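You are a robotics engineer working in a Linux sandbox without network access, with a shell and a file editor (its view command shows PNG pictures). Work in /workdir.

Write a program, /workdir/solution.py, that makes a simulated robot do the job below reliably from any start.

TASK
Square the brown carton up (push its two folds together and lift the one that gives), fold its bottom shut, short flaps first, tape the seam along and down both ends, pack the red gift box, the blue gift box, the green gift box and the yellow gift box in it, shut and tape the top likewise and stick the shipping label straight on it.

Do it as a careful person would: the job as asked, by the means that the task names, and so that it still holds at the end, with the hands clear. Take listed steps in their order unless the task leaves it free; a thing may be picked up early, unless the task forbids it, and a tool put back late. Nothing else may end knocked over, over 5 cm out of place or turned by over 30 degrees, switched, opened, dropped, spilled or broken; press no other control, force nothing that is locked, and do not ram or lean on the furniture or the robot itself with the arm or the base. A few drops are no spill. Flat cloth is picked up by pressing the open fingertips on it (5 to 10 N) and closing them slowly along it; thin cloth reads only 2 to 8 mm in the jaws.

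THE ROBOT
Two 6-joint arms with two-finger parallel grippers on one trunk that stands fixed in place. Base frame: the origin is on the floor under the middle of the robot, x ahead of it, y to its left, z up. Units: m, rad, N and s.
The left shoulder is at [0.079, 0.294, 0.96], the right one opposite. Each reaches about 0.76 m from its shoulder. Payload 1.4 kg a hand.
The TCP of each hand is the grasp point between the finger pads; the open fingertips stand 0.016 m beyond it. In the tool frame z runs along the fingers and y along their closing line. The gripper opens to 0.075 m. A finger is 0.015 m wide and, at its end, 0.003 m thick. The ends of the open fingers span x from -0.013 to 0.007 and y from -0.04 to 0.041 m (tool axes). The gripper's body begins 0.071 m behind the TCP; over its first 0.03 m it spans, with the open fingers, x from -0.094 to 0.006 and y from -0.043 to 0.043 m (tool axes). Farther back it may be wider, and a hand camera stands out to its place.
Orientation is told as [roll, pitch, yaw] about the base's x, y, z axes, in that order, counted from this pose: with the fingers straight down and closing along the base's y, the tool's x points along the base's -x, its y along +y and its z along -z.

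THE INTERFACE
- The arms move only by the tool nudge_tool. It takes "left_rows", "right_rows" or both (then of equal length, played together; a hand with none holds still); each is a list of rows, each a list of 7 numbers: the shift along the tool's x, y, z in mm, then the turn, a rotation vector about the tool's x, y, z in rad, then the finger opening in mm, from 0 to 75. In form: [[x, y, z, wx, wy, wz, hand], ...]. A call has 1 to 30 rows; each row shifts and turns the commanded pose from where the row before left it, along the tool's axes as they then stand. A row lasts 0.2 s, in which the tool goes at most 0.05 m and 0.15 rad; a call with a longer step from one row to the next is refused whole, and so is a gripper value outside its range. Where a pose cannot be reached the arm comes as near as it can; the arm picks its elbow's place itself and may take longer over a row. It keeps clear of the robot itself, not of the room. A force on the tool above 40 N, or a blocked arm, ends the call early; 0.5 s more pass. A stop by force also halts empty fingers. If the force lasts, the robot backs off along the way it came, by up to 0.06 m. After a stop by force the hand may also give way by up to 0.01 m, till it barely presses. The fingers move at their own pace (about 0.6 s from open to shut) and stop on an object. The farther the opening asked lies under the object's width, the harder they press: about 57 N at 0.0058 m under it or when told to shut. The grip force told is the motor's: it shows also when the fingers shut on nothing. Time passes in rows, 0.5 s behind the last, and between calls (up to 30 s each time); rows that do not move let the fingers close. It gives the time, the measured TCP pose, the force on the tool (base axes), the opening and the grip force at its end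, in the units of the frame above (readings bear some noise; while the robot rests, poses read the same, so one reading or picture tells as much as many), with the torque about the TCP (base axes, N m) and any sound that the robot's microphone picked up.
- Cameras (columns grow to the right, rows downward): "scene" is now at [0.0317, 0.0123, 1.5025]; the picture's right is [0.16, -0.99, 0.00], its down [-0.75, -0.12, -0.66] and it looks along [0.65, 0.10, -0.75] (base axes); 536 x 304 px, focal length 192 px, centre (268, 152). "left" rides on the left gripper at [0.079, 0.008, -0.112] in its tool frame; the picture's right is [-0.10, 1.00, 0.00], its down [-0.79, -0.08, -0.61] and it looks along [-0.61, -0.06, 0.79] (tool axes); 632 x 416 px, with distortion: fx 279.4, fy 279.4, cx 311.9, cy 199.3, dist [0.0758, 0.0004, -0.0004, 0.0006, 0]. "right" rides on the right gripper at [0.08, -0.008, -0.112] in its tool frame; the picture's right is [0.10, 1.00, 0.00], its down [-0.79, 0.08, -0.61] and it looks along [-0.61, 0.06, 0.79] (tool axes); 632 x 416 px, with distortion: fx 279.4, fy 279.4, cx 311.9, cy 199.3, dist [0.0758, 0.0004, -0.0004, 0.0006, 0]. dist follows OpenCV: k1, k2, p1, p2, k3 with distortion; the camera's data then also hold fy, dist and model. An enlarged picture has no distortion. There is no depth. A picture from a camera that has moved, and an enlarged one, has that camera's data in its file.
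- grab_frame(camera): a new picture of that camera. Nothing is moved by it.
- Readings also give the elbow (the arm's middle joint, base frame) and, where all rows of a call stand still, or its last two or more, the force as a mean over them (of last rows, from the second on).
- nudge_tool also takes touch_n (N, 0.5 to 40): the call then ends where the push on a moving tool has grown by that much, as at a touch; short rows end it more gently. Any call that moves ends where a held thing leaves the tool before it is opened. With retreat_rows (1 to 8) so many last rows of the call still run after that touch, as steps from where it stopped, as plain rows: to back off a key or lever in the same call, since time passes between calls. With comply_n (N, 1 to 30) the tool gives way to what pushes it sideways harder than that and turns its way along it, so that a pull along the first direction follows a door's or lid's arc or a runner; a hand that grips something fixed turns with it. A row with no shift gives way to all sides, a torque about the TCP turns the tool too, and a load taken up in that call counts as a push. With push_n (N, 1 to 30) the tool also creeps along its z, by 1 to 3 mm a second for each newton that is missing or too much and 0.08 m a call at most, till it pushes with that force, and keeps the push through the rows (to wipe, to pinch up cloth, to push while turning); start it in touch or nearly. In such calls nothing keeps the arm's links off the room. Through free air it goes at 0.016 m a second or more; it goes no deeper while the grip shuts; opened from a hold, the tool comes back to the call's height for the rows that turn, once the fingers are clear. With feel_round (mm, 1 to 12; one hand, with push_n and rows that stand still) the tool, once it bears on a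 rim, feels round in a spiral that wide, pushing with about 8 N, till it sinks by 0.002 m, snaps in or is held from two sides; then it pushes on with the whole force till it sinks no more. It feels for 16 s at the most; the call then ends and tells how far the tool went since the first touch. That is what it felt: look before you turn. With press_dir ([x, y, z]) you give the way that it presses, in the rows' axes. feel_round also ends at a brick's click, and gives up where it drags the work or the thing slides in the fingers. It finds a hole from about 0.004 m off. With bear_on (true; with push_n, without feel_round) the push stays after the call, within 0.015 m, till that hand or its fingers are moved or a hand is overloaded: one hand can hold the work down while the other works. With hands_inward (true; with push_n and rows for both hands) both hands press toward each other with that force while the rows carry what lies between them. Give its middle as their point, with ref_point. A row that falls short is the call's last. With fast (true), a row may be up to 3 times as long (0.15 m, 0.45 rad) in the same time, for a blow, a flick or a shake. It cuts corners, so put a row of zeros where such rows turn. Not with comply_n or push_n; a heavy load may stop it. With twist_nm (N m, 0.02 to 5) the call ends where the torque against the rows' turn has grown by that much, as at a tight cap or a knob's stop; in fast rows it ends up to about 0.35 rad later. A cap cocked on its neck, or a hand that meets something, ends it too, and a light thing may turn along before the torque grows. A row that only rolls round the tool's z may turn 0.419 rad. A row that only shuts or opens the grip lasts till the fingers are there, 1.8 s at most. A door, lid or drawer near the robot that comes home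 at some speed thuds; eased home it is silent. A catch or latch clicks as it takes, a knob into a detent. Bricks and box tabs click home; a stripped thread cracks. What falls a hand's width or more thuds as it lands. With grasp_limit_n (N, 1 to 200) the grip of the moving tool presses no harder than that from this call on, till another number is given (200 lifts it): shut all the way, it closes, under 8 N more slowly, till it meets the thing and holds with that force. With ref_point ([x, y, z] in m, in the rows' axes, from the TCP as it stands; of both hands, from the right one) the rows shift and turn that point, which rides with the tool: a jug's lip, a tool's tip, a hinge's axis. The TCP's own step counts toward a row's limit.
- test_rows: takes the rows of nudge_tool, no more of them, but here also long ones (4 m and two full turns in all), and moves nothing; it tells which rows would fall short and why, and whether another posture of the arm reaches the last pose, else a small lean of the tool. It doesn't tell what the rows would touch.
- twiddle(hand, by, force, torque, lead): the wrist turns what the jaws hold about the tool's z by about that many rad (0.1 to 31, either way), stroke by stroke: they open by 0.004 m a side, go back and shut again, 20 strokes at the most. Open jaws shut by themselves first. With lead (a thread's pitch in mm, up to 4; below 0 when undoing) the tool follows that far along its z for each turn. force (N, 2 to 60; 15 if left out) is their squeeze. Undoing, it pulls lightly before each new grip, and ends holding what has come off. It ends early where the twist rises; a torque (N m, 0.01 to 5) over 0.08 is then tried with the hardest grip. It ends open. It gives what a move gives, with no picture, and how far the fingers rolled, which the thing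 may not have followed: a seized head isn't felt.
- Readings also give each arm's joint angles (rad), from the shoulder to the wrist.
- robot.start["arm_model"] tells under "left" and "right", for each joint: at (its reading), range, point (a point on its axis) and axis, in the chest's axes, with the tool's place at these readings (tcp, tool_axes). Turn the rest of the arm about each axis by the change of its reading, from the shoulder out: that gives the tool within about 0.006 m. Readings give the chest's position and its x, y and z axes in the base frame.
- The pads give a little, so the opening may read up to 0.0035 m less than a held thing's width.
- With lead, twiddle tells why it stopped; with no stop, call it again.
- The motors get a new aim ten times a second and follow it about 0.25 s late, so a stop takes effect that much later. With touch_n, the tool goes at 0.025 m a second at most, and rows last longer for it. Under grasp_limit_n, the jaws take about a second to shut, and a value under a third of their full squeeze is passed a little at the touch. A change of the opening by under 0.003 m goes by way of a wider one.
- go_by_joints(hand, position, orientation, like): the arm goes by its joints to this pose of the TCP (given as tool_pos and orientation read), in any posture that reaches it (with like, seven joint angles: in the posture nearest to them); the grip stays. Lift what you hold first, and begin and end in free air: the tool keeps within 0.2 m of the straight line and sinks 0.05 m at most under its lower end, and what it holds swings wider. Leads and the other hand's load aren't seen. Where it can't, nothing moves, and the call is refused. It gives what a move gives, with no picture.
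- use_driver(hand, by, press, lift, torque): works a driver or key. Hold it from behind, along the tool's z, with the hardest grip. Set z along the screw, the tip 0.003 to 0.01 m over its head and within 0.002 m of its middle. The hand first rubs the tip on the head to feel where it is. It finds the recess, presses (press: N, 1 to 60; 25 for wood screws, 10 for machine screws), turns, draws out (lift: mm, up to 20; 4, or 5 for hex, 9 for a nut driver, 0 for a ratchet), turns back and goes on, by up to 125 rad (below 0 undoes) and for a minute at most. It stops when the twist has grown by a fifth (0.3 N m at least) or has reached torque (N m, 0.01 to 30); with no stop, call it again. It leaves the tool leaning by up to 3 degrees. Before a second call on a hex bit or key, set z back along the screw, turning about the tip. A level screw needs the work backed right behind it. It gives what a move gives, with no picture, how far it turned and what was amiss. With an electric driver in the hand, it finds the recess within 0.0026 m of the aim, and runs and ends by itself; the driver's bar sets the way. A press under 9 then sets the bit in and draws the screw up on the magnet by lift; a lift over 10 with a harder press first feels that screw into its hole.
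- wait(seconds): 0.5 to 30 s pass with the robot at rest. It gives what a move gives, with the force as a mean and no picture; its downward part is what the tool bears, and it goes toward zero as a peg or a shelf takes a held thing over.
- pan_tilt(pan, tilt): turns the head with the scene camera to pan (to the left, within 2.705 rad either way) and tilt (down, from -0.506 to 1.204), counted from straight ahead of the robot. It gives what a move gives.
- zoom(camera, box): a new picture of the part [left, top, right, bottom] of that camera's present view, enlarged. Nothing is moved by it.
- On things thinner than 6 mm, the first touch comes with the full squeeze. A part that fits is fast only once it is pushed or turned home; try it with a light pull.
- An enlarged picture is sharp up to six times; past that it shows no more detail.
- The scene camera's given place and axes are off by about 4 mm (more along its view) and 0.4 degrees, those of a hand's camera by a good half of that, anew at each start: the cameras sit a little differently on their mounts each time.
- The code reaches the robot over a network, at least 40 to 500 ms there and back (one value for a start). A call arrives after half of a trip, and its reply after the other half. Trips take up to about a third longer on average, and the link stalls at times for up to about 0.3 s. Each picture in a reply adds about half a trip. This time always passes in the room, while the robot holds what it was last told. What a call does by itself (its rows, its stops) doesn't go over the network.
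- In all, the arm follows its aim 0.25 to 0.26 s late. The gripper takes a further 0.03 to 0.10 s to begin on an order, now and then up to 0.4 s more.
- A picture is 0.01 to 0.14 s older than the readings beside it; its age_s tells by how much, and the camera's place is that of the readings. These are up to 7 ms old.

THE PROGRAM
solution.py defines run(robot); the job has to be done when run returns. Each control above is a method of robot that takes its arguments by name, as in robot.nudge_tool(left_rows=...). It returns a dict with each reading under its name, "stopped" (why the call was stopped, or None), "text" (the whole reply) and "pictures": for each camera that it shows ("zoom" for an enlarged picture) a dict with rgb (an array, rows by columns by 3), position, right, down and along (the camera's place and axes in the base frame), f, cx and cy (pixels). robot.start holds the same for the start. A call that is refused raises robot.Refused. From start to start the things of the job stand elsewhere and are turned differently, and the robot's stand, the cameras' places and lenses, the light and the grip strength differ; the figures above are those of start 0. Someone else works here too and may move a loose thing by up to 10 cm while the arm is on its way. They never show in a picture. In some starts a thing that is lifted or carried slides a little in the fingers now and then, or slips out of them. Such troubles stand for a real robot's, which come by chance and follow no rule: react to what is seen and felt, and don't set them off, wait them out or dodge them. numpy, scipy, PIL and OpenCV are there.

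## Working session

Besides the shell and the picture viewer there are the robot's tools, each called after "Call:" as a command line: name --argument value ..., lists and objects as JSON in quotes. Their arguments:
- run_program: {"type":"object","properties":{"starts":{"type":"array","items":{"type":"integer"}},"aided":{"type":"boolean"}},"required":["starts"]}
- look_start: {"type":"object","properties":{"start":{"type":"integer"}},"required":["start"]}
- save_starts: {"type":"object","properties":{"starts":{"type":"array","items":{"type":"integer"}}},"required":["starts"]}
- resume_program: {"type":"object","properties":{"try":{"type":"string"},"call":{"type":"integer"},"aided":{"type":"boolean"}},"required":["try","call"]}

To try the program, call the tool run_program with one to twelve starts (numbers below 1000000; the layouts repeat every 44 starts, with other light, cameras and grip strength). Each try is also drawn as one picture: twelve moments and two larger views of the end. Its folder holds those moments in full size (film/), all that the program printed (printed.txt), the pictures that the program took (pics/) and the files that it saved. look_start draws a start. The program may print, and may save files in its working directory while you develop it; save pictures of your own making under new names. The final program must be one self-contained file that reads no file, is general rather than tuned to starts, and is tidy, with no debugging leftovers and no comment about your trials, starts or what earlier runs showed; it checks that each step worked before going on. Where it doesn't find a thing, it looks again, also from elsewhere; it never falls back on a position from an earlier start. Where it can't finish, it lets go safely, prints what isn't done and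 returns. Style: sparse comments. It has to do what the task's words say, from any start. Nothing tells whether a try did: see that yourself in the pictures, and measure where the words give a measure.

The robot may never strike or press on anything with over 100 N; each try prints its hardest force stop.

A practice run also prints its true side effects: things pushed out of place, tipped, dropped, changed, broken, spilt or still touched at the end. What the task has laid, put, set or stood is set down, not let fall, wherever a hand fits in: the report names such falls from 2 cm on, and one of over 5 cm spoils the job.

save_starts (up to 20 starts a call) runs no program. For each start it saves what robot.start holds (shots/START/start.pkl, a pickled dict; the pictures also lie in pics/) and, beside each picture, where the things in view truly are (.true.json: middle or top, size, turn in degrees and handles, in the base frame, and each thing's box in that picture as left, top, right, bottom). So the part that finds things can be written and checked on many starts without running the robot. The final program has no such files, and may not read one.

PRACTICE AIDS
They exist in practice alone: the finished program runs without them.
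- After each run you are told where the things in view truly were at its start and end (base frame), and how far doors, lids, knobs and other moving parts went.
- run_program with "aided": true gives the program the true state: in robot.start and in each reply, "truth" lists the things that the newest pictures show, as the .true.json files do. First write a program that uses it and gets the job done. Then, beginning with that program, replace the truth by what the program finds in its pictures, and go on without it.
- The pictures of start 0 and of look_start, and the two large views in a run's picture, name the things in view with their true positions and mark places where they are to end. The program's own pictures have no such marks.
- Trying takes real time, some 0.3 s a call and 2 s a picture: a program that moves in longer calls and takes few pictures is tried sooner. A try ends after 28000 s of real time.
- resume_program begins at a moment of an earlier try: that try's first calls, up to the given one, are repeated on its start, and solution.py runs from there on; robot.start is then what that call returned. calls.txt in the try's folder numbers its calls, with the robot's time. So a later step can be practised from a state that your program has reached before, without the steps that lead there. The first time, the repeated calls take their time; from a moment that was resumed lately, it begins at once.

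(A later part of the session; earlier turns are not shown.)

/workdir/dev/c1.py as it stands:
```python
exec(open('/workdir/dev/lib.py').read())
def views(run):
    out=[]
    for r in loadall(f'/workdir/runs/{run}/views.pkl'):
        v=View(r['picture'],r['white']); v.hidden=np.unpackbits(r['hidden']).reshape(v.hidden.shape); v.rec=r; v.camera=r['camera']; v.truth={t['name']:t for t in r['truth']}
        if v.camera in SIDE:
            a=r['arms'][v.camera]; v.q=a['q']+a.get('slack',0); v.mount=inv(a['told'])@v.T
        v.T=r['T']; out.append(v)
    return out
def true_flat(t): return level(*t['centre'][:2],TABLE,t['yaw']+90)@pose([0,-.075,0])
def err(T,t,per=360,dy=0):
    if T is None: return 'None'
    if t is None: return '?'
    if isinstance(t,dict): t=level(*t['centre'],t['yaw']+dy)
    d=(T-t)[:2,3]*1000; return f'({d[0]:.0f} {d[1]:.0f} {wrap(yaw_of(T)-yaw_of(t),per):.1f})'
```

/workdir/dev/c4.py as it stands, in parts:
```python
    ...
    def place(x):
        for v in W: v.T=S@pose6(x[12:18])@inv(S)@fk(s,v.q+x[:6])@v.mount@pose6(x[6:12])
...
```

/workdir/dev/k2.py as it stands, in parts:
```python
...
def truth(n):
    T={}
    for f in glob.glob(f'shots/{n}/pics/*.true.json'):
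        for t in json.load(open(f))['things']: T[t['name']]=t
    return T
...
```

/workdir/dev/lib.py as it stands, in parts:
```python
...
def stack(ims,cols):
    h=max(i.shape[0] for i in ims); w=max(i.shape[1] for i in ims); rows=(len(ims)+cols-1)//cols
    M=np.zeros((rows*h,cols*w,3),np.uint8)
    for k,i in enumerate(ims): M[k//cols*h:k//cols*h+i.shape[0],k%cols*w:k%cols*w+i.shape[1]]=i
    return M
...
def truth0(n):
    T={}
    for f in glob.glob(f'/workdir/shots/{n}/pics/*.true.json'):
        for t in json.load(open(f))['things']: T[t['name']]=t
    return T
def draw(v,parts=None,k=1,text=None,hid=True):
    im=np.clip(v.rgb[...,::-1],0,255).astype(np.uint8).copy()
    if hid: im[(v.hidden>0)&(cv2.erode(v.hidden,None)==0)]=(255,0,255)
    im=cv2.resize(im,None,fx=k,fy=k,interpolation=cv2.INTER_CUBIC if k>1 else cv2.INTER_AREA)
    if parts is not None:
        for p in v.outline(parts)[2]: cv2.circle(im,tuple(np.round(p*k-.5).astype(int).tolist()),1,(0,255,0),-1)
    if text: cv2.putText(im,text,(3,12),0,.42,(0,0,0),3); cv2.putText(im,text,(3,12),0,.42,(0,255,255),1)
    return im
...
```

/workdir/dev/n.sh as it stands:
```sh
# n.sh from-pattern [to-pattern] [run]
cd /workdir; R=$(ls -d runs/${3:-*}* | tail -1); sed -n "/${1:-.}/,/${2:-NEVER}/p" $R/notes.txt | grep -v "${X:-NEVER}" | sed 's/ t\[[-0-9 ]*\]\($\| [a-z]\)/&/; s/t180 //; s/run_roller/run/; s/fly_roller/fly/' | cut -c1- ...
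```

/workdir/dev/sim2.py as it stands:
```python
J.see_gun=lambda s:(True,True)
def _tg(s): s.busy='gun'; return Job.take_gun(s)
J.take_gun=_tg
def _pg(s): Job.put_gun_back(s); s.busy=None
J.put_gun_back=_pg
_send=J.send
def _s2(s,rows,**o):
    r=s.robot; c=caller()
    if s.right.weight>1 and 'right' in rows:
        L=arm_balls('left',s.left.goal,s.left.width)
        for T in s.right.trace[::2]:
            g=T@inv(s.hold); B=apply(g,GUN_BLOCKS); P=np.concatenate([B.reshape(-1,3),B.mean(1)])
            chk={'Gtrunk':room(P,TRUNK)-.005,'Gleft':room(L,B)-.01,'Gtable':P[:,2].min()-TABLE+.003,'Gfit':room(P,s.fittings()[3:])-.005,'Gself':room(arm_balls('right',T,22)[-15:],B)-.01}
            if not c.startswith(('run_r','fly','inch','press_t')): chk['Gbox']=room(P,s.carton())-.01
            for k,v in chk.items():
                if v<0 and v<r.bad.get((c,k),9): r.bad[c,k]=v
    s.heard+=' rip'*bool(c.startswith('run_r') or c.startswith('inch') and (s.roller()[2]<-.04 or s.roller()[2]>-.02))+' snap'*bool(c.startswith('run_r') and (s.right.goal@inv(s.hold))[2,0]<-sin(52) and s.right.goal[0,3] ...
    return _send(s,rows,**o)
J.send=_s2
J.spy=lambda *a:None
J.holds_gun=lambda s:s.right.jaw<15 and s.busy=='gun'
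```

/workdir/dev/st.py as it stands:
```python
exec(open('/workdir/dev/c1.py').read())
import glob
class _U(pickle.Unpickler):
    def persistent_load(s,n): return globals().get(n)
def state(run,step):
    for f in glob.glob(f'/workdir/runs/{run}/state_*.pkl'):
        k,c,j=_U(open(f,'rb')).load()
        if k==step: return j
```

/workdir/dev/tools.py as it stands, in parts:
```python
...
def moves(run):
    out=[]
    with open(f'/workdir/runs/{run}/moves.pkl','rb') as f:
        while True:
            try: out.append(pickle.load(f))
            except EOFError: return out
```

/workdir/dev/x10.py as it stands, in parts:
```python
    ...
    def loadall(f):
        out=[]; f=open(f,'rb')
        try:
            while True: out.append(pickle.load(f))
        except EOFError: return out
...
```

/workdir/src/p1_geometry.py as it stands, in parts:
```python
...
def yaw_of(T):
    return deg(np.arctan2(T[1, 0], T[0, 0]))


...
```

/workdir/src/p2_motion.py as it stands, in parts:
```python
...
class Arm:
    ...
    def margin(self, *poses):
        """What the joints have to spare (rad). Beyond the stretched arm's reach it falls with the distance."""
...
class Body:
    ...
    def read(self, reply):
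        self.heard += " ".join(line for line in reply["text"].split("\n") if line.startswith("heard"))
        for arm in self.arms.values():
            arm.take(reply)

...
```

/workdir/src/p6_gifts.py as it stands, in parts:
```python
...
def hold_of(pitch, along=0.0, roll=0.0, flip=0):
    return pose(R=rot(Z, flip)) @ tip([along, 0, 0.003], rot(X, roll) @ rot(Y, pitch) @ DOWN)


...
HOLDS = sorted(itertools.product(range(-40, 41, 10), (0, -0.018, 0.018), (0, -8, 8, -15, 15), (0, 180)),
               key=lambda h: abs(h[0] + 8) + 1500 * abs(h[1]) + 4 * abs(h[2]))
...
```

```bash
cd /workdir && cat src/p8_tape.py src/p8z_label.py src/p9_job.py
```

```text
# ---------------------------------------------------------------- taping

GRASP = vec(-0.04, -0.018, 0)
END = HALF[0] + BOARD
ROLLER_RADIUS = 0.0125
SAG = 0.006


class Taper(Folder):
    def hold_gun(self, hold):
        self.hold = hold
        self.right.bear(3.8, apply(inv(hold), 0.015 * X), apply(inv(hold), ROLLER))

    def holds_gun(self):
        return self.right.jaw < 15 < self.right.width < 32

    def need_gun(self):
        if not self.holds_gun():
            raise Trouble("the tape gun has slipped out of the fingers")

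    def take_gun(self):
        arm, holds = self.right, [tip(GRASP - 0.02 * Z, rot(Y, -lean) @ DOWN) for lean in (22, 27, 17, 32, 12, 7, 38, 2, 45, 52)]
        doubted = None
        for _ in range(6):
            self.find_gun()
            if not self.gun_out and apart(self.gun, self.home)[0] > 0.03:
                self.home = self.gun
            hold = max(holds, key=lambda H: min(0.04, arm.margin(*(shifted(T @ H, up * Z) for T in (self.gun, self.home) for up in (0, 0.115)))))
            self.hop(TABLE + 0.12, right=shifted(self.gun @ hold, 0.08 * Z), jaw=60, exact=True, grasp_limit_n=200)
            seen, share = fit_on_table(self.eyes.look("right"), GUN, self.gun, (24, 14, 7, 3))
            if share > 0.66 and apart(seen, self.gun)[0] < 0.02:
                self.gun = seen
            elif doubted is None or apart(doubted, self.gun)[0] > 0.01:
                doubted = self.gun
                self.park("right")
                continue
            self.move(right=shifted(self.gun @ hold, 0.045 * Z), speed=0.05, exact=True)
            self.move(right=self.gun @ hold, speed=0.05, exact=True)
            self.settle("right")
            self.grip("right", 0)
            self.gun_out = True
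            if self.holds_gun():
                self.hold_gun(hold)
                self.move(right=shifted(self.gun @ hold, 0.1 * Z), speed=0.06)
            if self.holds_gun():
                return
            arm.bear()
            self.grip("right", 60)
            self.park("right")
        raise Trouble("the tape gun does not come up")

    def gun_aloft(self):
        return shifted(self.home @ self.hold, vec(0.42, -0.38, TABLE + 0.26) - self.home[:3, 3])

    def put_gun_back(self):
        for _ in range(3):
            if not self.holds_gun():
                self.take_gun()
            hand = self.home @ self.hold
            if self.right.goal[2, 3] > TABLE + 0.16:
                self.swing(right=self.gun_aloft(), speed=0.15)
            self.swing(right=shifted(hand, 0.1 * Z), speed=0.15)
            if self.holds_gun():
                self.move(right=shifted(hand, 0.015 * Z), speed=0.06, exact=True)
                self.move(right=hand, speed=0.02)
            self.right.bear()
            self.move(right=self.right.goal, exact=True)
            self.open_slowly("right", (26, 32, 40, 50, 60))
            self.move(right=shifted(hand, 0.08 * Z), speed=0.06)
            self.park("right")
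            self.gun = self.home
            self.find_gun()
            if within(self.gun, self.home, 0.028, 18):
                self.gun_out = False
                return
        raise Trouble("the tape gun does not lie in its place")

    def see_gun(self):
        """Takes from one picture how the gun sits in the hand and where the carton stands."""
        self.need_gun()
        T = self.right.at @ inv(self.hold)
        view = self.eyes.zoom(np.concatenate([*apply(T, GUN_BLOCKS), *self.carton()]), 0.015)
        view.hidden |= cv2.dilate(view.cover(apply(T, GUN_BLOCKS)), None, iterations=8)
        found = carton_in(view, [self.box], self.upper, self.lower)
        if found is not None:
            self.box = found[0]
        view.hidden = view.blank()
        view.hide(arm_balls("left", self.left.at, self.left.width))
        seen = held_gun_in(view, T, GRASP)
        if seen is not None:
            self.hold_gun(inv(seen) @ self.right.at)

    def seam(self):
        """The middle of the shut flaps, with x toward the robot."""
        return level(*apply(self.box, (HINGE[1] + BOARD / 2) * Z), yaw_of(self.box) + 180)

    def roller(self):
        return apply(inv(self.seam()), self.right.end)

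    def gun_pose(self, u, w, pitch, skew=0):
        return self.seam() @ pose([u, 0, w] + self.felt, rot(Z, skew) @ axes(Y, vec(-cos(pitch), 0, -sin(pitch)))) @ pose(-ROLLER)

    def gun_fits(self, gun):
        hand = gun @ self.hold
        return (self.right.margin(hand) > 0.08 and room(arm_balls("right", hand, 22)[:-15], TRUNK + [RIGHT_SHOULDER]) > 0.01
                and room(apply(gun, np.linspace(HANDLE[:4], HANDLE[4:], 5).reshape(-1, 3)), TRUNK) > 0.012)

    def gun_at(self, u, w, pitch):
        """The hand's pose that puts the roller so far along the seam and so high, with the pitch as near as the arm allows."""
        changes = sorted(itertools.product(range(-20, 21, 2), range(-6, 7, 2)), key=lambda c: c[0] ** 2 + 1.3 * c[1] ** 2)
        guns = (self.gun_pose(u, w, pitch + more, skew) for more, skew in changes)
        return next(filter(self.gun_fits, guns), self.gun_pose(u, w, pitch)) @ self.hold

    def run_roller(self, slope, press, stations):
        """Presses the roller along a face of the carton, mending its way at each station, until the tape is heard to part."""
        arm, R = self.right, self.seam()[:3, :3]
        along, _, out = rot(Y, slope).T
        for u, w, pitch in stations:
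            self.need_gun()
            if "snap" in self.heard:
                return
            arm.goal = arm.at
            self.move(right=self.gun_at(u + ROLLER_RADIUS * out[0], w + ROLLER_RADIUS * out[2], pitch), speed=0.02, spin=12, rest=1,
                      push={"right": R @ (self.drag[0] * along + self.drag[1] * Y - press * out)})
            miss = arm.miss @ R
            self.drag = np.clip(self.drag - vec(50 * miss @ along, 35 * miss[1]), -2.5, 2.5)
            self.felt = np.clip(self.felt + 0.7 * (miss @ out) * out, [-0.025, 0, -0.012], [0.025, 0, 0.012])

    def need_tape(self, rips):
        """Tape that has taken hold is heard to rip off its roll."""
        heard, self.heard = self.heard, ""
        if "snap" in heard or heard.count("rip") < rips:
            raise Trouble("the tape has parted early" if "snap" in heard else "the tape does not take hold")

    def fly_roller(self, *stations):
        self.right.goal, self.drag = self.right.at, np.zeros(2)
        self.move(right=[self.right.goal] + [self.gun_at(*station) for station in stations], speed=0.04, spin=20, exact=True)

    def bear_down(self, force, along=0.0):
        self.move(left=self.left.goal, push={"left": self.seam()[:3, :3] @ vec(along, 0, -force)})

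    def inch(self, step, flatten=0.0):
        """A small step up or down a wall that keeps the roller in line."""
        arm, across = self.right, self.seam()[:3, 1]
        self.need_gun()
        arm.goal = shifted(arm.goal, -0.4 * self.roller()[1] * across)
        roller = apply(arm.goal, arm.push_at)
        self.move(right=pose(roller + step * Z, rot(across, flatten)) @ pose(-roller) @ arm.goal, speed=abs(step) / 0.6, push={"right": arm.push})

    def press_tail(self, end, pitch):
        """Presses the roller on an end wall and inches it down until tape is heard to pay out near the wall's middle."""
        arm, out = self.right, end * self.seam()[:3, 0]
        arm.goal, self.felt = arm.at, SAG * Z
        on_wall = self.gun_at(end * (END + ROLLER_RADIUS), -0.024, pitch)
        self.move(right=[on_wall, on_wall], speed=0.02, rest=1, push={"right": [-1.5 * out, -5 * out]})
        for _ in range(20):
            w, known = self.roller()[2], len(self.heard)
            if w > 0.006:
                raise Trouble("the roller has slipped over the carton's edge")
            if w < -0.046 or arm.miss[2] > 0.018 or "snap" in self.heard:
                break
            self.inch(-0.003)
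            if "rip" in self.heard[:known] and "rip" in self.heard[known:] and (w + self.roller()[2]) / 2 < -0.027:
                break
        self.felt = vec(self.roller()[0] - end * (END + ROLLER_RADIUS), 0, 0)
        return self.roller()[2]

    def tape_far_end(self):
        self.heard = ""
        self.fly_roller((-0.15, 0.02, 62), (-0.142, -0.022, 76))
        self.bear_down(13, -3)
        lowest = self.press_tail(-1, 80)
        self.heard = ""
        for _ in range(10):
            if self.roller()[2] < min(lowest + 0.027, -0.01):
                self.inch(0.007, 1)
        self.heard = self.heard.split("snap")[-1]
        self.need_tape(1)
        on_wall, self.felt = self.right.at, vec(self.felt[0], 0, SAG)
        self.fly_roller((-0.128, 0.008, 75), (-0.13, 0.025, 70))
        self.bear_down(10)
        self.see_gun()
        self.felt[0] = np.clip(apply(inv(self.seam()) @ on_wall, self.right.push_at)[0] + END + ROLLER_RADIUS - 0.006, -0.008, 0.008)

    def tape_top(self):
        stations = lambda *places: [(u, 0, np.interp(u, (-0.1, 0, 0.1), (64, 48, 40))) for u in places]
        behind = lambda up, out=0.0: self.left.eased(self.box @ resting([0.06, 0.01 + out, HINGE[1] + 0.002 + up], rot(X, -40) @ axes(-Z, Y)))
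        self.fly_roller((-0.097, 0.025, 64))
        self.run_roller(0, 6.5, stations(-0.097, -0.085))
        self.need_tape(0)
        self.move(left=[self.straddle(0.01), shifted(self.straddle(0.03), vec(-0.02, 0.02, 0))], speed=0.05)
        self.swing(left=[shifted(self.straddle(0.04), vec(-0.05, 0.14, 0)), behind(0.04, 0.13)], jaw=40)
        self.see_gun()
        self.felt[0] = 0
        self.run_roller(0, 6.5, stations(*np.linspace(-0.068, 0.04, 7)))
        self.need_tape(2)
        self.move(left=behind(0.02))
        self.move(left=behind(0), push={"left": -8 * Z}, speed=0.04)
        self.see_gun()
        self.run_roller(0, 6.5, stations(0.058, 0.075, 0.09, 0.103))

    def tape_near_end(self):
        self.fly_roller((0.11, 0.02, 38), (0.135, 0.012, 38), (0.135, -0.012, 38))
        self.need_tape(1)
        self.bear_down(13, 2.3)
        lowest = self.press_tail(1, 38)
        self.run_roller(90, 5.5, [(END, lowest + 0.003, pitch) for pitch in range(42, 67, 4)])
        self.bear_down(12)
        self.fly_roller((0.15, -0.04, 52), (0.15, 0.04, 42))
        if "snap" not in self.heard or "rip" not in self.heard:
            raise Trouble("the tape is not pressed on and cut at the near end")

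    def tape_seam(self):
        self.felt = SAG * Z
        if not self.left.push.any():
            self.shut_again()
        for _ in range(3):
            if not self.holds_gun():
                self.take_gun()
                self.swing(right=self.gun_aloft(), speed=0.15)
        self.need_gun()
        self.swing(right=self.gun_at(-0.15, 0.04, 55), speed=0.15, exact=True)
        self.see_gun()
        self.tape_far_end()
        self.tape_top()
        self.tape_near_end()
        self.move(left=shifted(self.left.goal, 0.04 * Z), speed=0.05)
        self.park("left")
        self.move(right=self.gun_at(0, 0.08, 40))

    def lift_gun_off(self):
        """Takes the gun off the carton from wherever it is. Rising, it draws the tape over its blade."""
        u, v, w = self.roller()
        if abs(v) < 0.08 and w < 0.07:
            self.felt, pitch = np.zeros(3), np.interp(u, (-0.12, 0, 0.12), (72, 52, 42))
            u += 0.015 * np.sign(u) * (w < 0.005)
            self.fly_roller((u, w + 0.01, pitch), (u, 0.04, pitch), (u, 0.09, 45))


# ---------------------------------------------------------------- the label

def pinch(T, tilt, back=0.0, up=0.0):
    return T @ tip(PINCH + [-back, 0, up], rot(Y, tilt) @ axes(X, -Y))


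class Labeller(Taper):
    def room_at_label(self, tilt, blocks):
        return min(room(arm_balls("right", pinch(self.label, tilt, back, 0.008), 40), blocks) for back in (0, 0.04))

    def take_label(self):
        def ease(tilt):
            margin = self.right.margin(pinch(T, tilt), pinch(T, tilt, 0.04))
            return min(self.room_at_label(tilt, [*self.carton(), *apply(self.gun, GUN_BLOCKS)]) - 0.012, margin / 10 - 0.01, 0)

        self.find_label()
        for _ in range(2):
            if (free := self.room_at_label(18, self.carton())) < 0.008:
                self.push_box("right", 1, 0.035 - free, 0.045)
                self.find_box()
        T = self.label
        tilt = max((18, 22, 14, 26, 30), key=ease)
        self.hop(TABLE + 0.21, right=pinch(T, tilt, 0.04, 0.01), jaw=40, exact=True, grasp_limit_n=200)
        self.move(right=pinch(T, tilt, 0, 0.005), speed=0.03, exact=True)
        self.settle("right", tolerance=0.004)
        self.grip("right", 0)
        self.move(right=[pinch(T, tilt, 0.03, 0.02), pinch(T, tilt + 2, 0.05, 0.09)], speed=0.03)

    def label_place(self):
        return self.box @ pose([0, -0.027, HINGE[1] + BOARD / 2])

    def dab(self, x, y, up=0.0):
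        return self.label_place() @ resting([x, y, up], rot(X, -35) @ axes(-Z, Y))

    def bring_label(self):
        """Brings the label over the carton. Gives the place to aim at, which makes up for how it sits in the fingers."""
        for _ in range(4):
            if not self.label_out:
                self.park()
                self.find_box()
                self.take_label()
                self.label_out = True
            self.hop(TABLE + 0.2, right=pinch(self.label_place(), 22, -0.015, 0.085), speed=0.12, exact=True)
            self.confirm_box()
            meant = level(*self.right.end, yaw_of(self.box)) @ pose(-PINCH)
            seen = held_label_in(self.eyes.zoom(meant[:3, 3] - 0.03 * Z, 0.09), meant)
            if seen is not None:
                return self.label_place() @ inv(seen) @ meant
            self.label_out = False
        raise Trouble("the label does not come off its feeder")

    def lay_label(self):
        T = self.bring_label()
        self.move(right=[pinch(T, 22, -0.015, up) for up in (0.08, 0.052)], speed=0.03)
        self.move(right=[pinch(T, 27, -0.007, 0.033), pinch(T, 32, -0.003, 0.016)], speed=0.02, exact=True)
        self.hop(TABLE + 0.2, left=self.dab(0.028, 0, 0.02), jaw=35)
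        self.move(left=self.dab(0.028, 0), speed=0.03, push={"left": -5 * Z}, rest=2)
        self.grip("right", 12)
        self.label_out = False
        self.move(right=pinch(T, 32, 0.03, 0.02), speed=0.015)
        self.move(right=pinch(T, 40, 0.04, 0.08))
        self.park("right")
        self.move(left=self.dab(0.028, 0, 0.015), speed=0.04)

    def press_label(self):
        self.hop(TABLE + 0.115, left=self.dab(0.028, 0, 0.015), jaw=35)
        for x, y in itertools.product((0.028, -0.028), (0, -0.026, 0.026)):
            self.move(left=[self.dab(x, y, up) for up in (0.015, 0, 0, 0.015)], speed=0.04, push={"left": [0 * Z, -5 * Z, -7 * Z, 0 * Z]})
        self.park("left")
        self.find_box()
        place = self.label_place()
        seen = label_in(self.eyes.zoom(place[:3, 3], 0.1), place[2, 3])
        if seen is None or not within(seen, place, 0.03, 6):
            raise Trouble("the label does not lie straight on the carton")


# ---------------------------------------------------------------- the job

class Job(Labeller):
    def steps(self):
        def closing(end, bend):
            return [(f"fold the {end}'s short flaps", lambda: self.crease_short_flaps(bend)),
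                    (f"turn the {end}'s seam toward the robot", self.turn_along),
                    (f"fold the {end}'s long flaps", self.fold_long_flaps),
                    (f"tape the {end}", self.tape_seam),
                    (f"put the tape gun back after the {end}", self.put_gun_back)]

        return [("find the things", self.survey), ("make room", self.clear_gifts), ("square the carton", self.square),
                ("stand it bottom up", self.turn_bottom_up), *closing("bottom", 148),
                ("turn the carton over", self.turn_over), ("turn it across", self.turn_across),
                *((f"pack the {colour} gift box", lambda colour=colour: self.pack(colour)) for colour in COLOURS),
                *closing("top", 130), ("lay the label on", self.lay_label), ("press the label down", self.press_label)]

    def withdraw(self):
        """Sets down what the hands hold, other than the label, and takes them out of the way."""
        if self.holds_gun():
            self.lift_gun_off()
            self.swing(right=self.gun_aloft() if self.right.goal[2, 3] > TABLE + 0.16 else self.right.goal, speed=0.15)
        free = [s for s, busy in zip(SIDE, (self.holds_gift(), self.holds_gun() or self.label_out)) if not busy]
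        for s in free:
            arm = self.arms[s]
            arm.bear()
            arm.goal = arm.at
            self.move(**{s: arm.goal}, jaw=np.clip(arm.width + 15, 15, 75), rest=2, grasp_limit_n=200)
        low = [s for s in free if self.arms[s].goal[2, 3] < TABLE + 0.28]
        if low:
            self.move(**{s: self.arms[s].eased(shifted(self.arms[s].goal @ pose(-0.03 * Z), 0.03 * Z)) for s in low}, speed=0.05)
        if free:
            self.park(*free)
        if self.holds_gift():
            self.hop(self.travel_height(), left=raised(self.picked_at, CARRY), speed=0.12)
            self.left.bear()
            self.put(self.picked_at)
        if self.holds_gun():
            self.put_gun_back()
        self.park(*SIDE)

    def attempt(self, name, step, tries=4):
        for again in range(tries):
            try:
                if again:
                    self.withdraw()
                    if self.box is not None:
                        self.find_box()
                step()
                return True
            except Exception as trouble:
                print(f"Could not {name}: {trouble}.")
        return False


def run(robot):
    job = Job(robot)
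    steps = job.steps()
    while steps and job.attempt(*steps[0]):
        steps.pop(0)
    if steps:
        job.attempt("let go", job.withdraw, 1)
        print("Not done:", "; ".join(name for name, _ in steps))
    else:
        print("The carton is packed, taped and labelled.")
```

```bash
cd /workdir && W=130 bash dev/n.sh "== 7" "FAILED" 059_start27 | head -30; W=130 bash dev/n.sh "== 7" "FAILED" 059_start55 | head -30
```

```text
== 7 tape the bottom @215 468s
   found tape gun (506 -363 769) -3
 #217 take_gun:1518 r(469 -380 833) e(5 -2 4) F(1 -0 0) w60 B(390 -2 861) y17 w89 b[90 90 90 90] t[- - 2 -]
 #219 park:918 r(344 -359 1164) e(-1 1 -1) F(0 1 2) w60 B(390 -2 861) y17 w89 b[90 90 90 90] t[- - 2 -0]
   found tape gun (506 -363 769) -3
 #221 take_gun:1518 r(465 -379 828) e(0 -0 -1) F(1 -1 0) w60 B(390 -2 861) y17 w89 b[90 90 90 90] t[- - 2 -]
 #223 take_gun:1526 r(470 -378 790) e(-5 1 -4) F(1 -1 -1) w60 B(390 -2 861) y17 w89 b[90 90 90 90] t[- - 2 -]
 #224 take_gun:1527 r(468 -378 746) e(-7 1 -3) F(-1 0 1) w60 B(390 -2 861) y17 w89 b[90 90 90 90] t[- - 2 -]
 #225 take_gun:1528 r(473 -379 748) e(-2 -0 -1) F(1 -1 0) w60 B(390 -2 861) y17 w89 b[90 90 90 90] t[- - 2 -]
 #226 take_gun:1528 r(473 -379 748) e(-2 -0 -1) F(1 0 -0) w60 B(390 -2 861) y17 w89 b[90 90 90 90] t[- - 2 -]
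 #227 take_gun:1529 r(473 -379 748) e(-2 -0 -1) F(0 0 0) w22 B(390 -2 861) y17 w89 b[90 90 90 90] t[- - 2 -]
 #228 take_gun:1533 r(652 -421 865) e(-2 -1 -4) F(-0 0 -6) w22 B(390 -2 861) y17 w89 b[90 90 90 90] t[- - 2 -]
 #229 tape_seam:1709 r(572 -438 1033) e(14 0 33) F(0 1 -1) w0 B(390 -3 861) y17 w89 b[90 90 90 90] t[- - 2 0]
   > stopped in row 1 (right hand): the held thing left the tool; the commanded pose is now the measured one
 #233 park:918 r(573 -438 1039) e(4 -1 5) F(-0 1 -1) w0 B(390 -3 861) y17 w89 b[90 90 89 88] t[- - 2 0]
 #234 park:918 r(469 -387 1332) e(-7 5 39) F(0 1 2) w0 B(390 -3 861) y17 w89 b[90 90 89 89] t[- - 2 0]
FAILED tape the bottom Trouble('the tape gun is not to be seen') tape_seam:1708 take_gun:1514 find_gun:940 ff:1987 find:932
== 7 tape the bottom @238 468s
   found tape gun (337 -366 769) 2
 #240 take_gun:1518 r(297 -385 827) e(-0 0 -2) F(-1 -0 -0) w60 B(388 -7 861) y18 w90 b[90 90 86 90]
 #242 take_gun:1526 r(295 -385 793) e(-3 2 -1) F(-1 -0 -0) w60 B(388 -7 861) y18 w90 b[90 90 86 90]
 #243 take_gun:1527 r(283 -382 755) e(-14 4 6) F(-3 0 7) w60 B(388 -6 861) y18 w90 b[90 90 86 90]
 #244 take_gun:1528 r(283 -382 755) e(-15 4 6) F(-3 1 8) w60 B(388 -6 861) y18 w90 b[90 90 86 90]
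 #245 take_gun:1528 r(283 -382 755) e(-15 4 6) F(-4 0 9) w60 B(388 -6 861) y18 w90 b[90 90 86 90]
 #246 take_gun:1529 r(287 -384 754) e(-11 3 5) F(-2 1 4) w22 B(388 -6 861) y18 w90 b[90 90 86 90]
 #247 take_gun:1533 r(478 -411 865) e(-2 1 -4) F(-1 2 -6) w22 B(388 -6 861) y18 w90 b[90 90 86 90]
 #248 tape_seam:1709 r(565 -423 997) e(1 2 -3) F(-3 0 -6) w22 B(388 -6 861) y18 w90 b[90 90 86 90]
FAILED tape the bottom Trouble('the right hand cannot reach its work') tape_seam:1711 swing:429 move:384
```

```bash
cd /workdir && cat > /tmp/e1.py <<'E'
exec(open('/workdir/dev/st.py').read())
for m in loadall('/workdir/runs/059_start27/moves.pkl'):
    if 227<=m['call']<=235:
        g=[t for t in m['truth'] if t['name']=='red tape gun']
        print(m['call'],m['time'],len(list(m['rows'].values())[0]),[(t['centre'],t['yaw'],t['tilt']) for t in g])
j=state('059_start27',7); print(j.front,j.wall)
vs=[v for v in views('059_start27') if 221<v.rec['call']<240]
print([(v.rec['call'],v.camera,v.truth.get('red tape gun',{}).get('centre')) for v in vs])
cv2.imwrite('/tmp/a.png',stack([draw(v,k=.8,text=str(v.rec['call'])) for v in vs[:4]],2))
E
rm -f /tmp/a.png; python3 /tmp/e1.py; grep -l "right hand): the held thing" runs/*/notes.txt | while read f; do echo $f; grep -B2 -A3 -m1 "right hand): the held thing" $f | cut -c1-90; done | tail -60
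```

```text
227 490.9 3 [([0.506, -0.362, 0.769], -3.0, 0)]
228 493.5 9 [([0.506, -0.362, 0.867], -3.0, 1)]
229 495.6 7 []
233 498.7 10 []
234 501.4 10 []
0.29434179840413344 0.6360000000000001
[(222, 'right', [0.504, -0.362, 0.769]), (230, 'scene', None), (236, 'scene', None), (237, 'scene', None), (239, 'scene', None)]
runs/051_start18/notes.txt
 #240 take_gun:1433 r(479 -537 750) e(-0 3 1) F(-0 1 2) w60 B(411 -11 861) y16 t180 w89 b[
 #241 take_gun:1434 r(480 -538 750) e(0 2 1) F(0 -1 -0) w22 B(411 -11 861) y16 t180 w89 b[
   > stopped in row 9 (right hand): the held thing left the tool; the commanded pose is no
 #244 take_gun:1438 r(677 -588 904) e(3 -2 6) F(-1 -0 -2) w0 B(411 -11 861) y16 t180 w89 b
 #245 take_gun:1438 r(669 -584 891) e(10 -3 22) F(-1 1 1) w0 B(411 -11 861) y16 t180 w89 b
 #246 take_gun:1442 r(488 -543 858) e(9 -3 9) F(-0 1 1) w60 B(411 -11 861) y16 t180 w89 b[
runs/051_start5/notes.txt
 #558 take_gun:1434 r(489 -553 748) e(-2 -1 -1) F(2 -1 -0) w22 B(425 -12 787) y18 t0 w88 b
 #559 take_gun:1438 r(680 -553 882) e(4 -3 13) F(-0 -0 -2) w22 B(425 -12 787) y18 t0 w88 b
   > stopped in row 2 (right hand): the held thing left the tool; the commanded pose is no
 #562 tape_seam:1578 r(681 -552 908) e(1 1 2) F(-1 0 -2) w0 B(425 -12 787) y18 t0 w88 b[90
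 #564 tape_seam:1578 r(577 40 911) e(10 11 28) F(0 -1 -0) w0 B(425 -12 787) y18 t0 w88 b[9
FAILED tape the top Trouble('the tape gun has slipped out of the fingers') tape_seam:1579 
runs/059_start27/notes.txt
 #228 take_gun:1533 r(652 -421 865) e(-2 -1 -4) F(-0 0 -6) w22 B(390 -2 861) y17 t180 w89 
 #229 tape_seam:1709 r(572 -438 1033) e(14 0 33) F(0 1 -1) w0 B(390 -3 861) y17 t180 w89 b
   > stopped in row 1 (right hand): the held thing left the tool; the commanded pose is no
 #233 park:918 r(573 -438 1039) e(4 -1 5) F(-0 1 -1) w0 B(390 -3 861) y17 t180 w89 b[90 90
 #234 park:918 r(469 -387 1332) e(-7 5 39) F(0 1 2) w0 B(390 -3 861) y17 t180 w89 b[90 90 
FAILED tape the bottom Trouble('the tape gun is not to be seen') tape_seam:1708 take_gun:1
runs/059_start55/notes.txt
 #291 take_gun:1529 r(310 -385 755) e(-7 2 6) F(-0 1 5) w22 B(390 -11 861) y16 t180 w91 b[
 #292 take_gun:1533 r(498 -413 864) e(-2 1 -5) F(-0 0 -5) w22 B(390 -11 861) y16 t180 w91 
   > stopped in row 8 (right hand): the held thing left the tool; the commanded pose is no
 #295 tape_seam:1709 r(558 -425 974) e(0 1 -0) F(-1 0 -1) w0 B(390 -10 861) y16 t180 w91 b
 #296 tape_seam:1709 r(570 -427 1018) e(6 -2 18) F(-3 0 -3) w0 B(390 -10 861) y16 t180 w91
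   found tape gun (477 -400 769) 55
```

View /tmp/a.png

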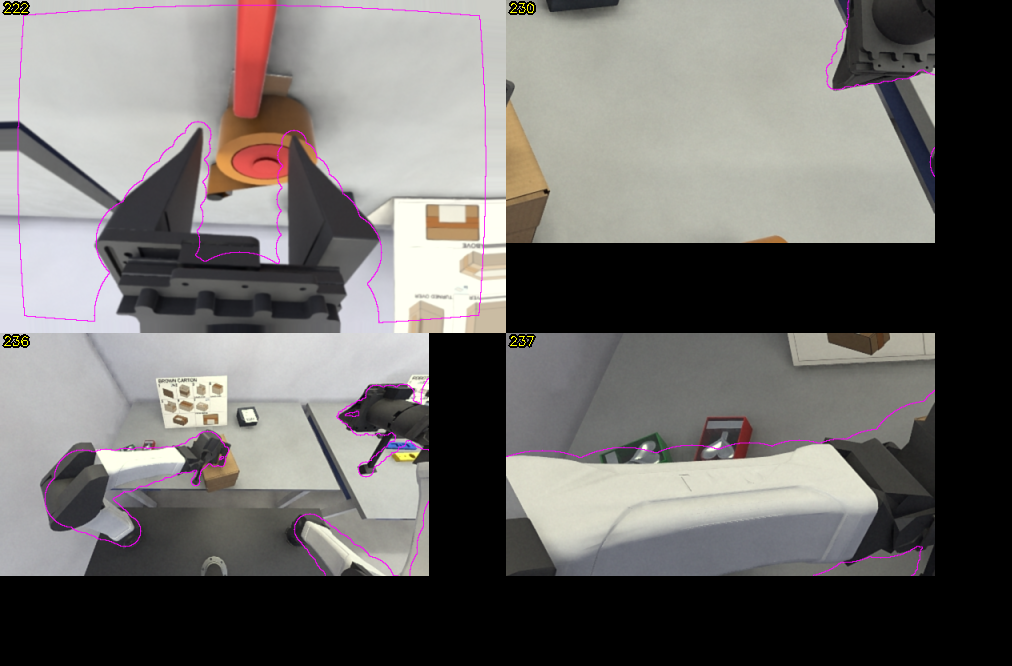

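```bash
cd /workdir && ls runs/059_start27 | grep -v state; cat runs/059_start27/printed.txt | tail -8 | cut -c1-400; cat runs/059_start55/printed.txt | tail -4 | cut -c1-400; cat dev/sim.py
```

```text
calls.txt
film
film.png
moves.pkl
notes.txt
pics
printed.txt
solution.py
views.pkl
Could not tape the bottom: the tape gun is not to be seen.
Could not tape the bottom: the tape gun is not to be seen.
Could not tape the bottom: the tape gun is not to be seen.
GAVE UP at 7
Could not tape the bottom: the right hand cannot reach its work.
Could not tape the bottom: the right hand cannot reach its work.
Could not tape the bottom: the right hand cannot reach its work.
GAVE UP at 7
# kinematic dry run with belief = truth: reach, clearances
exec(open('/workdir/dev/c1.py').read())
import inspect,time,traceback
def caller():
    f=inspect.currentframe().f_back
    while f.f_code.co_name in ('send','move','swing','settle','grip','nudge_tool','hop','rub','carry','<lambda>','_s2'): f=f.f_back
    return f'{f.f_code.co_name}:{f.f_lineno}'
note=lambda *a:None
class R:
    def __init__(s,n):
        s.start=pickle.load(open(f'/workdir/shots/{n}/start.pkl','rb')); s.s=dict(s.start,stopped=None,text=''); s.t=0; s.bad={}; s.n=0
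class J(Job):
    def send(s,rows,**o):
        r=s.robot; r.t+=.2*len(next(iter(rows.values())))+.8; r.n+=1; c=caller()
        def bad(k,v):
            if v<r.bad.get((c,k),9): r.bad[c,k]=v
        for i in range(0,max(len(a.trace) for a in s.arms.values()),2):
            T={h:(a.trace[min(i,len(a.trace)-1)] if a.trace else a.goal) for h,a in s.arms.items()}
            S={h:arm_balls(h,T[h],s.arms[h].width) for h in SIDE}
            if (g:=gap(S['left'],S['right']))<.012: bad('arms',g)
            for h in rows:
                if (m:=s.arms[h].margin(T[h]))<.02: bad(h[0]+'margin',m)
                if (m:=getattr(s,'wall',.5)-max(S[h][:,1]+S[h][:,3]))<0: bad('wall',m)
                if (m:=min(S[h][:,2]-S[h][:,3])-TABLE)<-.004 and not c.startswith(("raise","lift","overb")): bad("table",m)
                if s.label is not None:
                    for nm,b in list(zip(('gun','gun','gun','feeder','leaflet'),s.fittings()))+[(k,apply(G,GIFT_BLOCK)) for k,G in s.gifts.items() if k!=s.busy]:
                        if (m:=room(S[h],[b]))<.003 and nm!=s.busy: bad(h[0]+nm,m)
                    if s.box is not None and c.split(':')[0] in ('park','pick','pack_one','take_gun','put_gun_back','take_label') and (m:=room(S[h],s.carton()))<.004: bad(h[0]+'box',m)
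        for a in s.arms.values():
            a.trace=[]; a.told=a.command=a.goal; a.q=a.joints(a.goal); a.width=max(a.jaw,(55 if a.side=='left' and s.busy in COLOURS else 22 if s.busy=='gun' and a.side=='right' else 0))
        return True
    busy=None
    def holds_gift(s): return s.left.jaw==0
    def pick(s,c,f): s.busy=c; s.robot.log+=c[0]; return Job.pick(s,c,f)
    def pull(s,c):
        s.busy=c; ok=Job.pull(s,c); s.robot.log+=c[0].upper()*ok; return ok
    def bring_flat(s): s.busy=None; Job.bring_flat(s)
    def find(s,name,finder,colour,z,size,last=None): return last
    def find_box(s,hands_free=True): s.seen_flaps=s.upper; return True
    def find_tube(s): s.park(); s.opening=0 if s.box is None else 90
    def survey(s):
        t=s.t; s.park(); s.flat=true_flat(t['brown carton']) if 'brown carton' in t else level(.51,-.09,TABLE,0)
        l=t.get('shipping label',dict(centre=[.696,-.305,.815],yaw=-81)); s.label=level(*l['centre'],l['yaw']+90)
        g=t.get('red tape gun',dict(centre=[.48,-.48,.769],yaw=10)); s.gun=s.home=level(*g['centre'],g['yaw'])
        s.gifts={c:level(*t[c+' gift box']['centre'],t[c+' gift box']['yaw']+90) for c in COLOURS}
        d=max(max(T[0,3] for T in s.gifts.values())+.05,s.flat[0,3]+.14,s.label[0,3]-.03)
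        s.leaflet=[apply(pose([d,.1,TABLE],rot(Y,25)),block((0,-.26,0),(.05,.26,.3)))]
        s.front=d-.44; s.wall=float(np.clip(max(max(T[1,3] for T in s.gifts.values())+.12,s.gun[1,3]+.95),.49,.64)); s.front,s.wall={11:(.14,.69),3:(.347,.528),16:(.251,.63),13:(.193,.486),1:(.292,.534)}.get(n,(s.front,s.wall)); s.eyes.look=lambda *a:None; s.choose_place()
J.confirm_box=lambda s:None
gift_in=lambda *a,**k:None
fit_on_table=lambda v,m,T,r:(T,1)
held_label_in=lambda v,T:T
label_in=lambda v,z=0:j.label_place()
Eyes.zoom=lambda *a:None
_row=Arm.row
def row(s,T,p,relax=False): s.trace=s.trace+[T]; return _row(s,T,p,relax)
Arm.row=row; Arm.trace=[]
if os.path.exists('/workdir/dev/sim2.py'): exec(open('/workdir/dev/sim2.py').read())
skip=os.environ.get('SKIP','').split()
for n in map(int,sys.argv[1:]):
    r=R(n); r.log=''; j=J(r); j.t=truth0(n); t0=time.time(); e=''
    for name,(_,step) in zip('survey clear square roll short turn long tape back over across r b g y short2 turn2 long2 tape2 back2 label press'.split(),j.steps()):
        if name=='clear' and name in skip: j.gifts={c:level(x,y,.756,a) for c,(x,y,a) in zip(COLOURS,((.5,.43,0),(.5,.31,0),(.385,.43,0),(.385,.31,0)))}; continue
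        try: step()
        except Trouble as x: e=f'{name}: {x} {[f"{f.name}:{f.lineno}" for f in traceback.extract_tb(x.__traceback__)[1:-1]]}'; break
        if name==os.environ.get("STOP"): r.log+=" "+str([c for c in j.gifts if not j.ready(c,j.gifts[c])]); break
        if name=='clear': r.log+=' '+str([c for c in j.gifts if not j.ready(c,j.gifts[c])])
    print(n,j.place[:2,3],r.log,f'{r.t:.0f}s {r.n}c cpu{time.time()-t0:.0f}',e,' '.join(f'{c}/{k}{v*1000:.0f}' for (c,k),v in r.bad.items()),flush=True)
```

```bash
cd /workdir && X="park\|found\|take_gun" W=130 bash dev/n.sh "== 18" "FAILED" 059_start23 | head -24; X="park\|found\|take_gun" W=130 bash dev/n.sh "== 18" "FAILED" 059_start26 | head -24; X="park\|found\|take_gun" W=130 bash dev/n.sh "== 18" "FAILED" 059_start25 | head -12
```

```text
== 18 tape the top @500 1093s
 #508 tape_seam:1709 r(565 -343 1000) e(0 -2 -0) F(2 -3 -3) w22 B(395 3 787) y22 t0 w88 b[90 - 90 90] t[90 90 89 90]
 #509 tape_seam:1711 r(535 51 872) e(1 -6 -9) F(-2 -0 -5) w22 B(395 3 787) y22 t0 w88 b[90 - 90 90] t[90 90 89 90]
   hold (-41 -17 -20) 22
 #512 fly:1626 (-142 5 -27) p75 d(0 0) T(-130 6 -27) B(395 3 787) y22 t0 w88 b[- - 90 90] t[90 90 89 90]
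 #513 bear_down:1629 l(391 5 842) e(1 4 -1) F(-1 -0 12) w75 B(395 3 787) y22 t0 w88 b[- - 90 90] t[90 90 89 90]
 #514 press_tail:1644 (-123 -6 8) p77 d(0 0) T(-116 -2 8) B(395 3 787) y22 t0 w88 b[- - 90 90] t[90 90 89 90] rip
FAILED tape the top Trouble("the roller has slipped over the carton's edge") tape_seam:1713 tape_far_end:1661 press_tail:1648
== 18 tape the top @445 921s
 #455 tape_seam:1709 r(565 -431 1004) e(3 -2 4) F(-0 -0 -6) w22 B(405 5 787) y20 t0 w90 b[90 - 90 90] t[90 90 - 90]
 #456 tape_seam:1711 r(550 52 875) e(5 -3 -5) F(-1 -0 -5) w22 B(405 5 787) y20 t0 w90 b[90 - 90 90] t[90 90 - 90]
   hold (-41 -18 -19) 20
 #459 fly:1626 (-139 2 -37) p76 d(0 0) T(-126 2 -39) B(405 5 787) y20 t0 w90 b[- - 90 90] t[90 90 89 90]
 #460 bear_down:1629 l(399 6 839) e(0 4 -4) F(-0 -0 12) w75 B(405 5 787) y20 t0 w90 b[- - 90 90] t[90 90 88 90]
 #461 press_tail:1644 (-92 -19 12) p85 d(0 0) T(-83 -43 17) B(405 5 787) y20 t0 w90 b[- - 90 90] t[90 90 90 90] rip
FAILED tape the top Trouble("the roller has slipped over the carton's edge") tape_seam:1713 tape_far_end:1661 press_tail:1648
== 18 tape the top @429 1066s
 #439 tape_seam:1709 r(570 -405 999) e(1 -1 -1) F(-0 1 -5) w22 B(399 0 787) y20 t0 w90 b[90 - 90 90] t[90 - 90 90]
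 #440 tape_seam:1711 r(547 52 873) e(5 -3 -8) F(3 -0 -3) w22 B(399 0 787) y20 t0 w90 b[90 - 90 90] t[90 - 90 90]
   hold (-41 -18 -20) 21
 #443 fly:1626 (-140 3 -22) p75 d(0 0) T(-135 5 -25) B(399 0 787) y20 t0 w90 b[90 - 90 -] t[90 90 90 90]
 #444 bear_down:1629 l(394 2 840) e(-2 1 -3) F(-2 -0 12) w75 B(399 0 787) y20 t0 w90 b[- - 90 90] t[90 90 89 90]
 #445 press_tail:1644 (-126 -0 -27) p78 d(0 0) T(-123 5 -29) B(399 0 787) y20 t0 w90 b[- - 90 90] t[90 90 89 90] rip
 #446 inch:1637 (-126 -1 -44) p79 d(0 0) T(-124 5 -49) B(399 0 787) y20 t0 w90 b[- - 90 90] t[90 90 89 90] rip, snap, rip
 #447 inch:1637 (-125 -2 -18) p77 d(0 0) T(-124 5 -21) B(399 0 787) y20 t0 w90 b[- - 90 90] t[90 90 89 90] snap, rip
 #448 inch:1637 (-126 -1 -14) p76 d(0 0) T(-125 5 -19) B(399 0 787) y20 t0 w90 b[- - 90 90] t[90 90 89 90]
 #449 fly:1626 (-125 -1 21) p71 d(0 0) T(-123 5 18) B(399 0 787) y20 t0 w90 b[- - 90 90] t[90 90 88 90]
 #450 bear_down:1629 l(396 5 839) e(-0 3 -3) F(-0 2 12) w75 B(399 0 787) y20 t0 w90 b[- - 90 90] t[90 90 88 90]
```

```bash
cd /workdir && grep -n "green\|pull\|^==\|>" runs/059_start22/notes.txt | cut -c1-150 | awk 'NR<=42'; cat > /tmp/e1.py <<'E'
exec(open('/workdir/dev/st.py').read())
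for k in (1,2,13):
    j=state('059_start22',k); print(k,j.front,j.wall,j.place[:2,3],j.flat[:2,3],{c:(np.round(T[:2,3]*1000),round(yaw_of(T))) for c,T in j.gifts.items()})
print(j.leaflet[0].min(0),j.leaflet[0].max(0)); print([ (k,t['centre'],t['size'],t['yaw']) for k,t in truth0(22).items() if 'leaf' in k or 'instr' in k])
T=j.gifts['green']
print(max((j.left.margin(T@hold_of(*h)),h) for h in HOLDS))
E
python3 /tmp/e1.py
```

```text
1:== 0 find the things @0 0s
18:   > right hand out of reach, approached as far as the arm can: row 8 (row 8: the arm would meet the robot's body; short by 0.005 m and 0.087 rad)
20:   > right hand out of reach, approached as far as the arm can: row 3 (row 3: the arm would meet the robot's body; short by 0.009 m and 0.14 rad)
33:   found green gift box (677 3 756) -41
35:== 1 make room @68 97s
51:== 2 square the carton @85 131s
92:== 3 stand it bottom up @126 220s
102:== 4 fold the bottom's short flaps @136 243s
113:== 5 turn the bottom's seam toward the robot @149 277s
122:== 6 fold the bottom's long flaps @160 304s
144:== 7 tape the bottom @186 376s
209:== 8 put the tape gun back after the bottom @256 501s
219:== 9 turn the carton over @266 526s
240:== 10 turn it across @287 579s
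249:== 11 pack the red gift box @298 606s
259:   > stopped in row 8 (left hand): the held thing left the tool; the commanded pose is now the measured one
281:== 12 pack the blue gift box @336 673s
300:== 13 pack the green gift box @357 715s
303:   found green gift box (677 3 756) -41
305:   found green gift box (677 3 756) -41
307:   found green gift box (677 3 756) -42
309:   found green gift box (677 3 756) -41
311:   found green gift box (677 3 756) -41
313:   found green gift box (677 3 756) -41
314:FAILED pack the green gift box Trouble('the green gift box does not go into the carton') <lambda>:1819 pack:1180
319:   found green gift box (677 3 756) -41
321:   found green gift box (677 3 756) -41
323:   found green gift box (677 3 756) -41
325:   found green gift box (677 3 756) -41
327:   found green gift box (677 3 756) -41
329:   found green gift box (677 3 756) -41
330:FAILED pack the green gift box Trouble('the green gift box does not go into the carton') <lambda>:1819 pack:1180
335:   found green gift box (677 3 756) -41
337:   found green gift box (677 3 756) -41
339:   found green gift box (677 3 756) -41
341:   found green gift box (677 3 756) -41
343:   found green gift box (677 3 756) -41
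345:   found green gift box (677 3 756) -41
346:FAILED pack the green gift box Trouble('the green gift box does not go into the carton') <lambda>:1819 pack:1180
1 0.2878849029111432 0.48600000000000004 [ 0.42 -0.07] [ 0.4425 -0.175 ] {'red': (array([340., 263.]), -31), 'blue': (array([547., 263.]), -63), 'green': (array([677.,   3.]), -41), 'yellow': (array([468., 145.]), -85)}
2 0.2878849029111432 0.48600000000000004 [ 0.42 -0.07] [ 0.4425 -0.175 ] {'red': (array([340., 263.]), -31), 'blue': (array([547., 263.]), -63), 'green': (array([677.,   3.]), -41), 'yellow': (array([339., 403.]), 1)}
13 0.2878849029111432 0.48600000000000004 [ 0.42 -0.07] [ 0.4201 -0.0798] {'green': (array([677.,   3.]), -41), 'yellow': (array([339., 403.]), 1)}
[ 0.7492 -0.3634  0.7189] [0.9213 0.1566 1.0119]
[]
(np.float64(-0.11994030237833991), (-40, -0.018, 15, 0))
```

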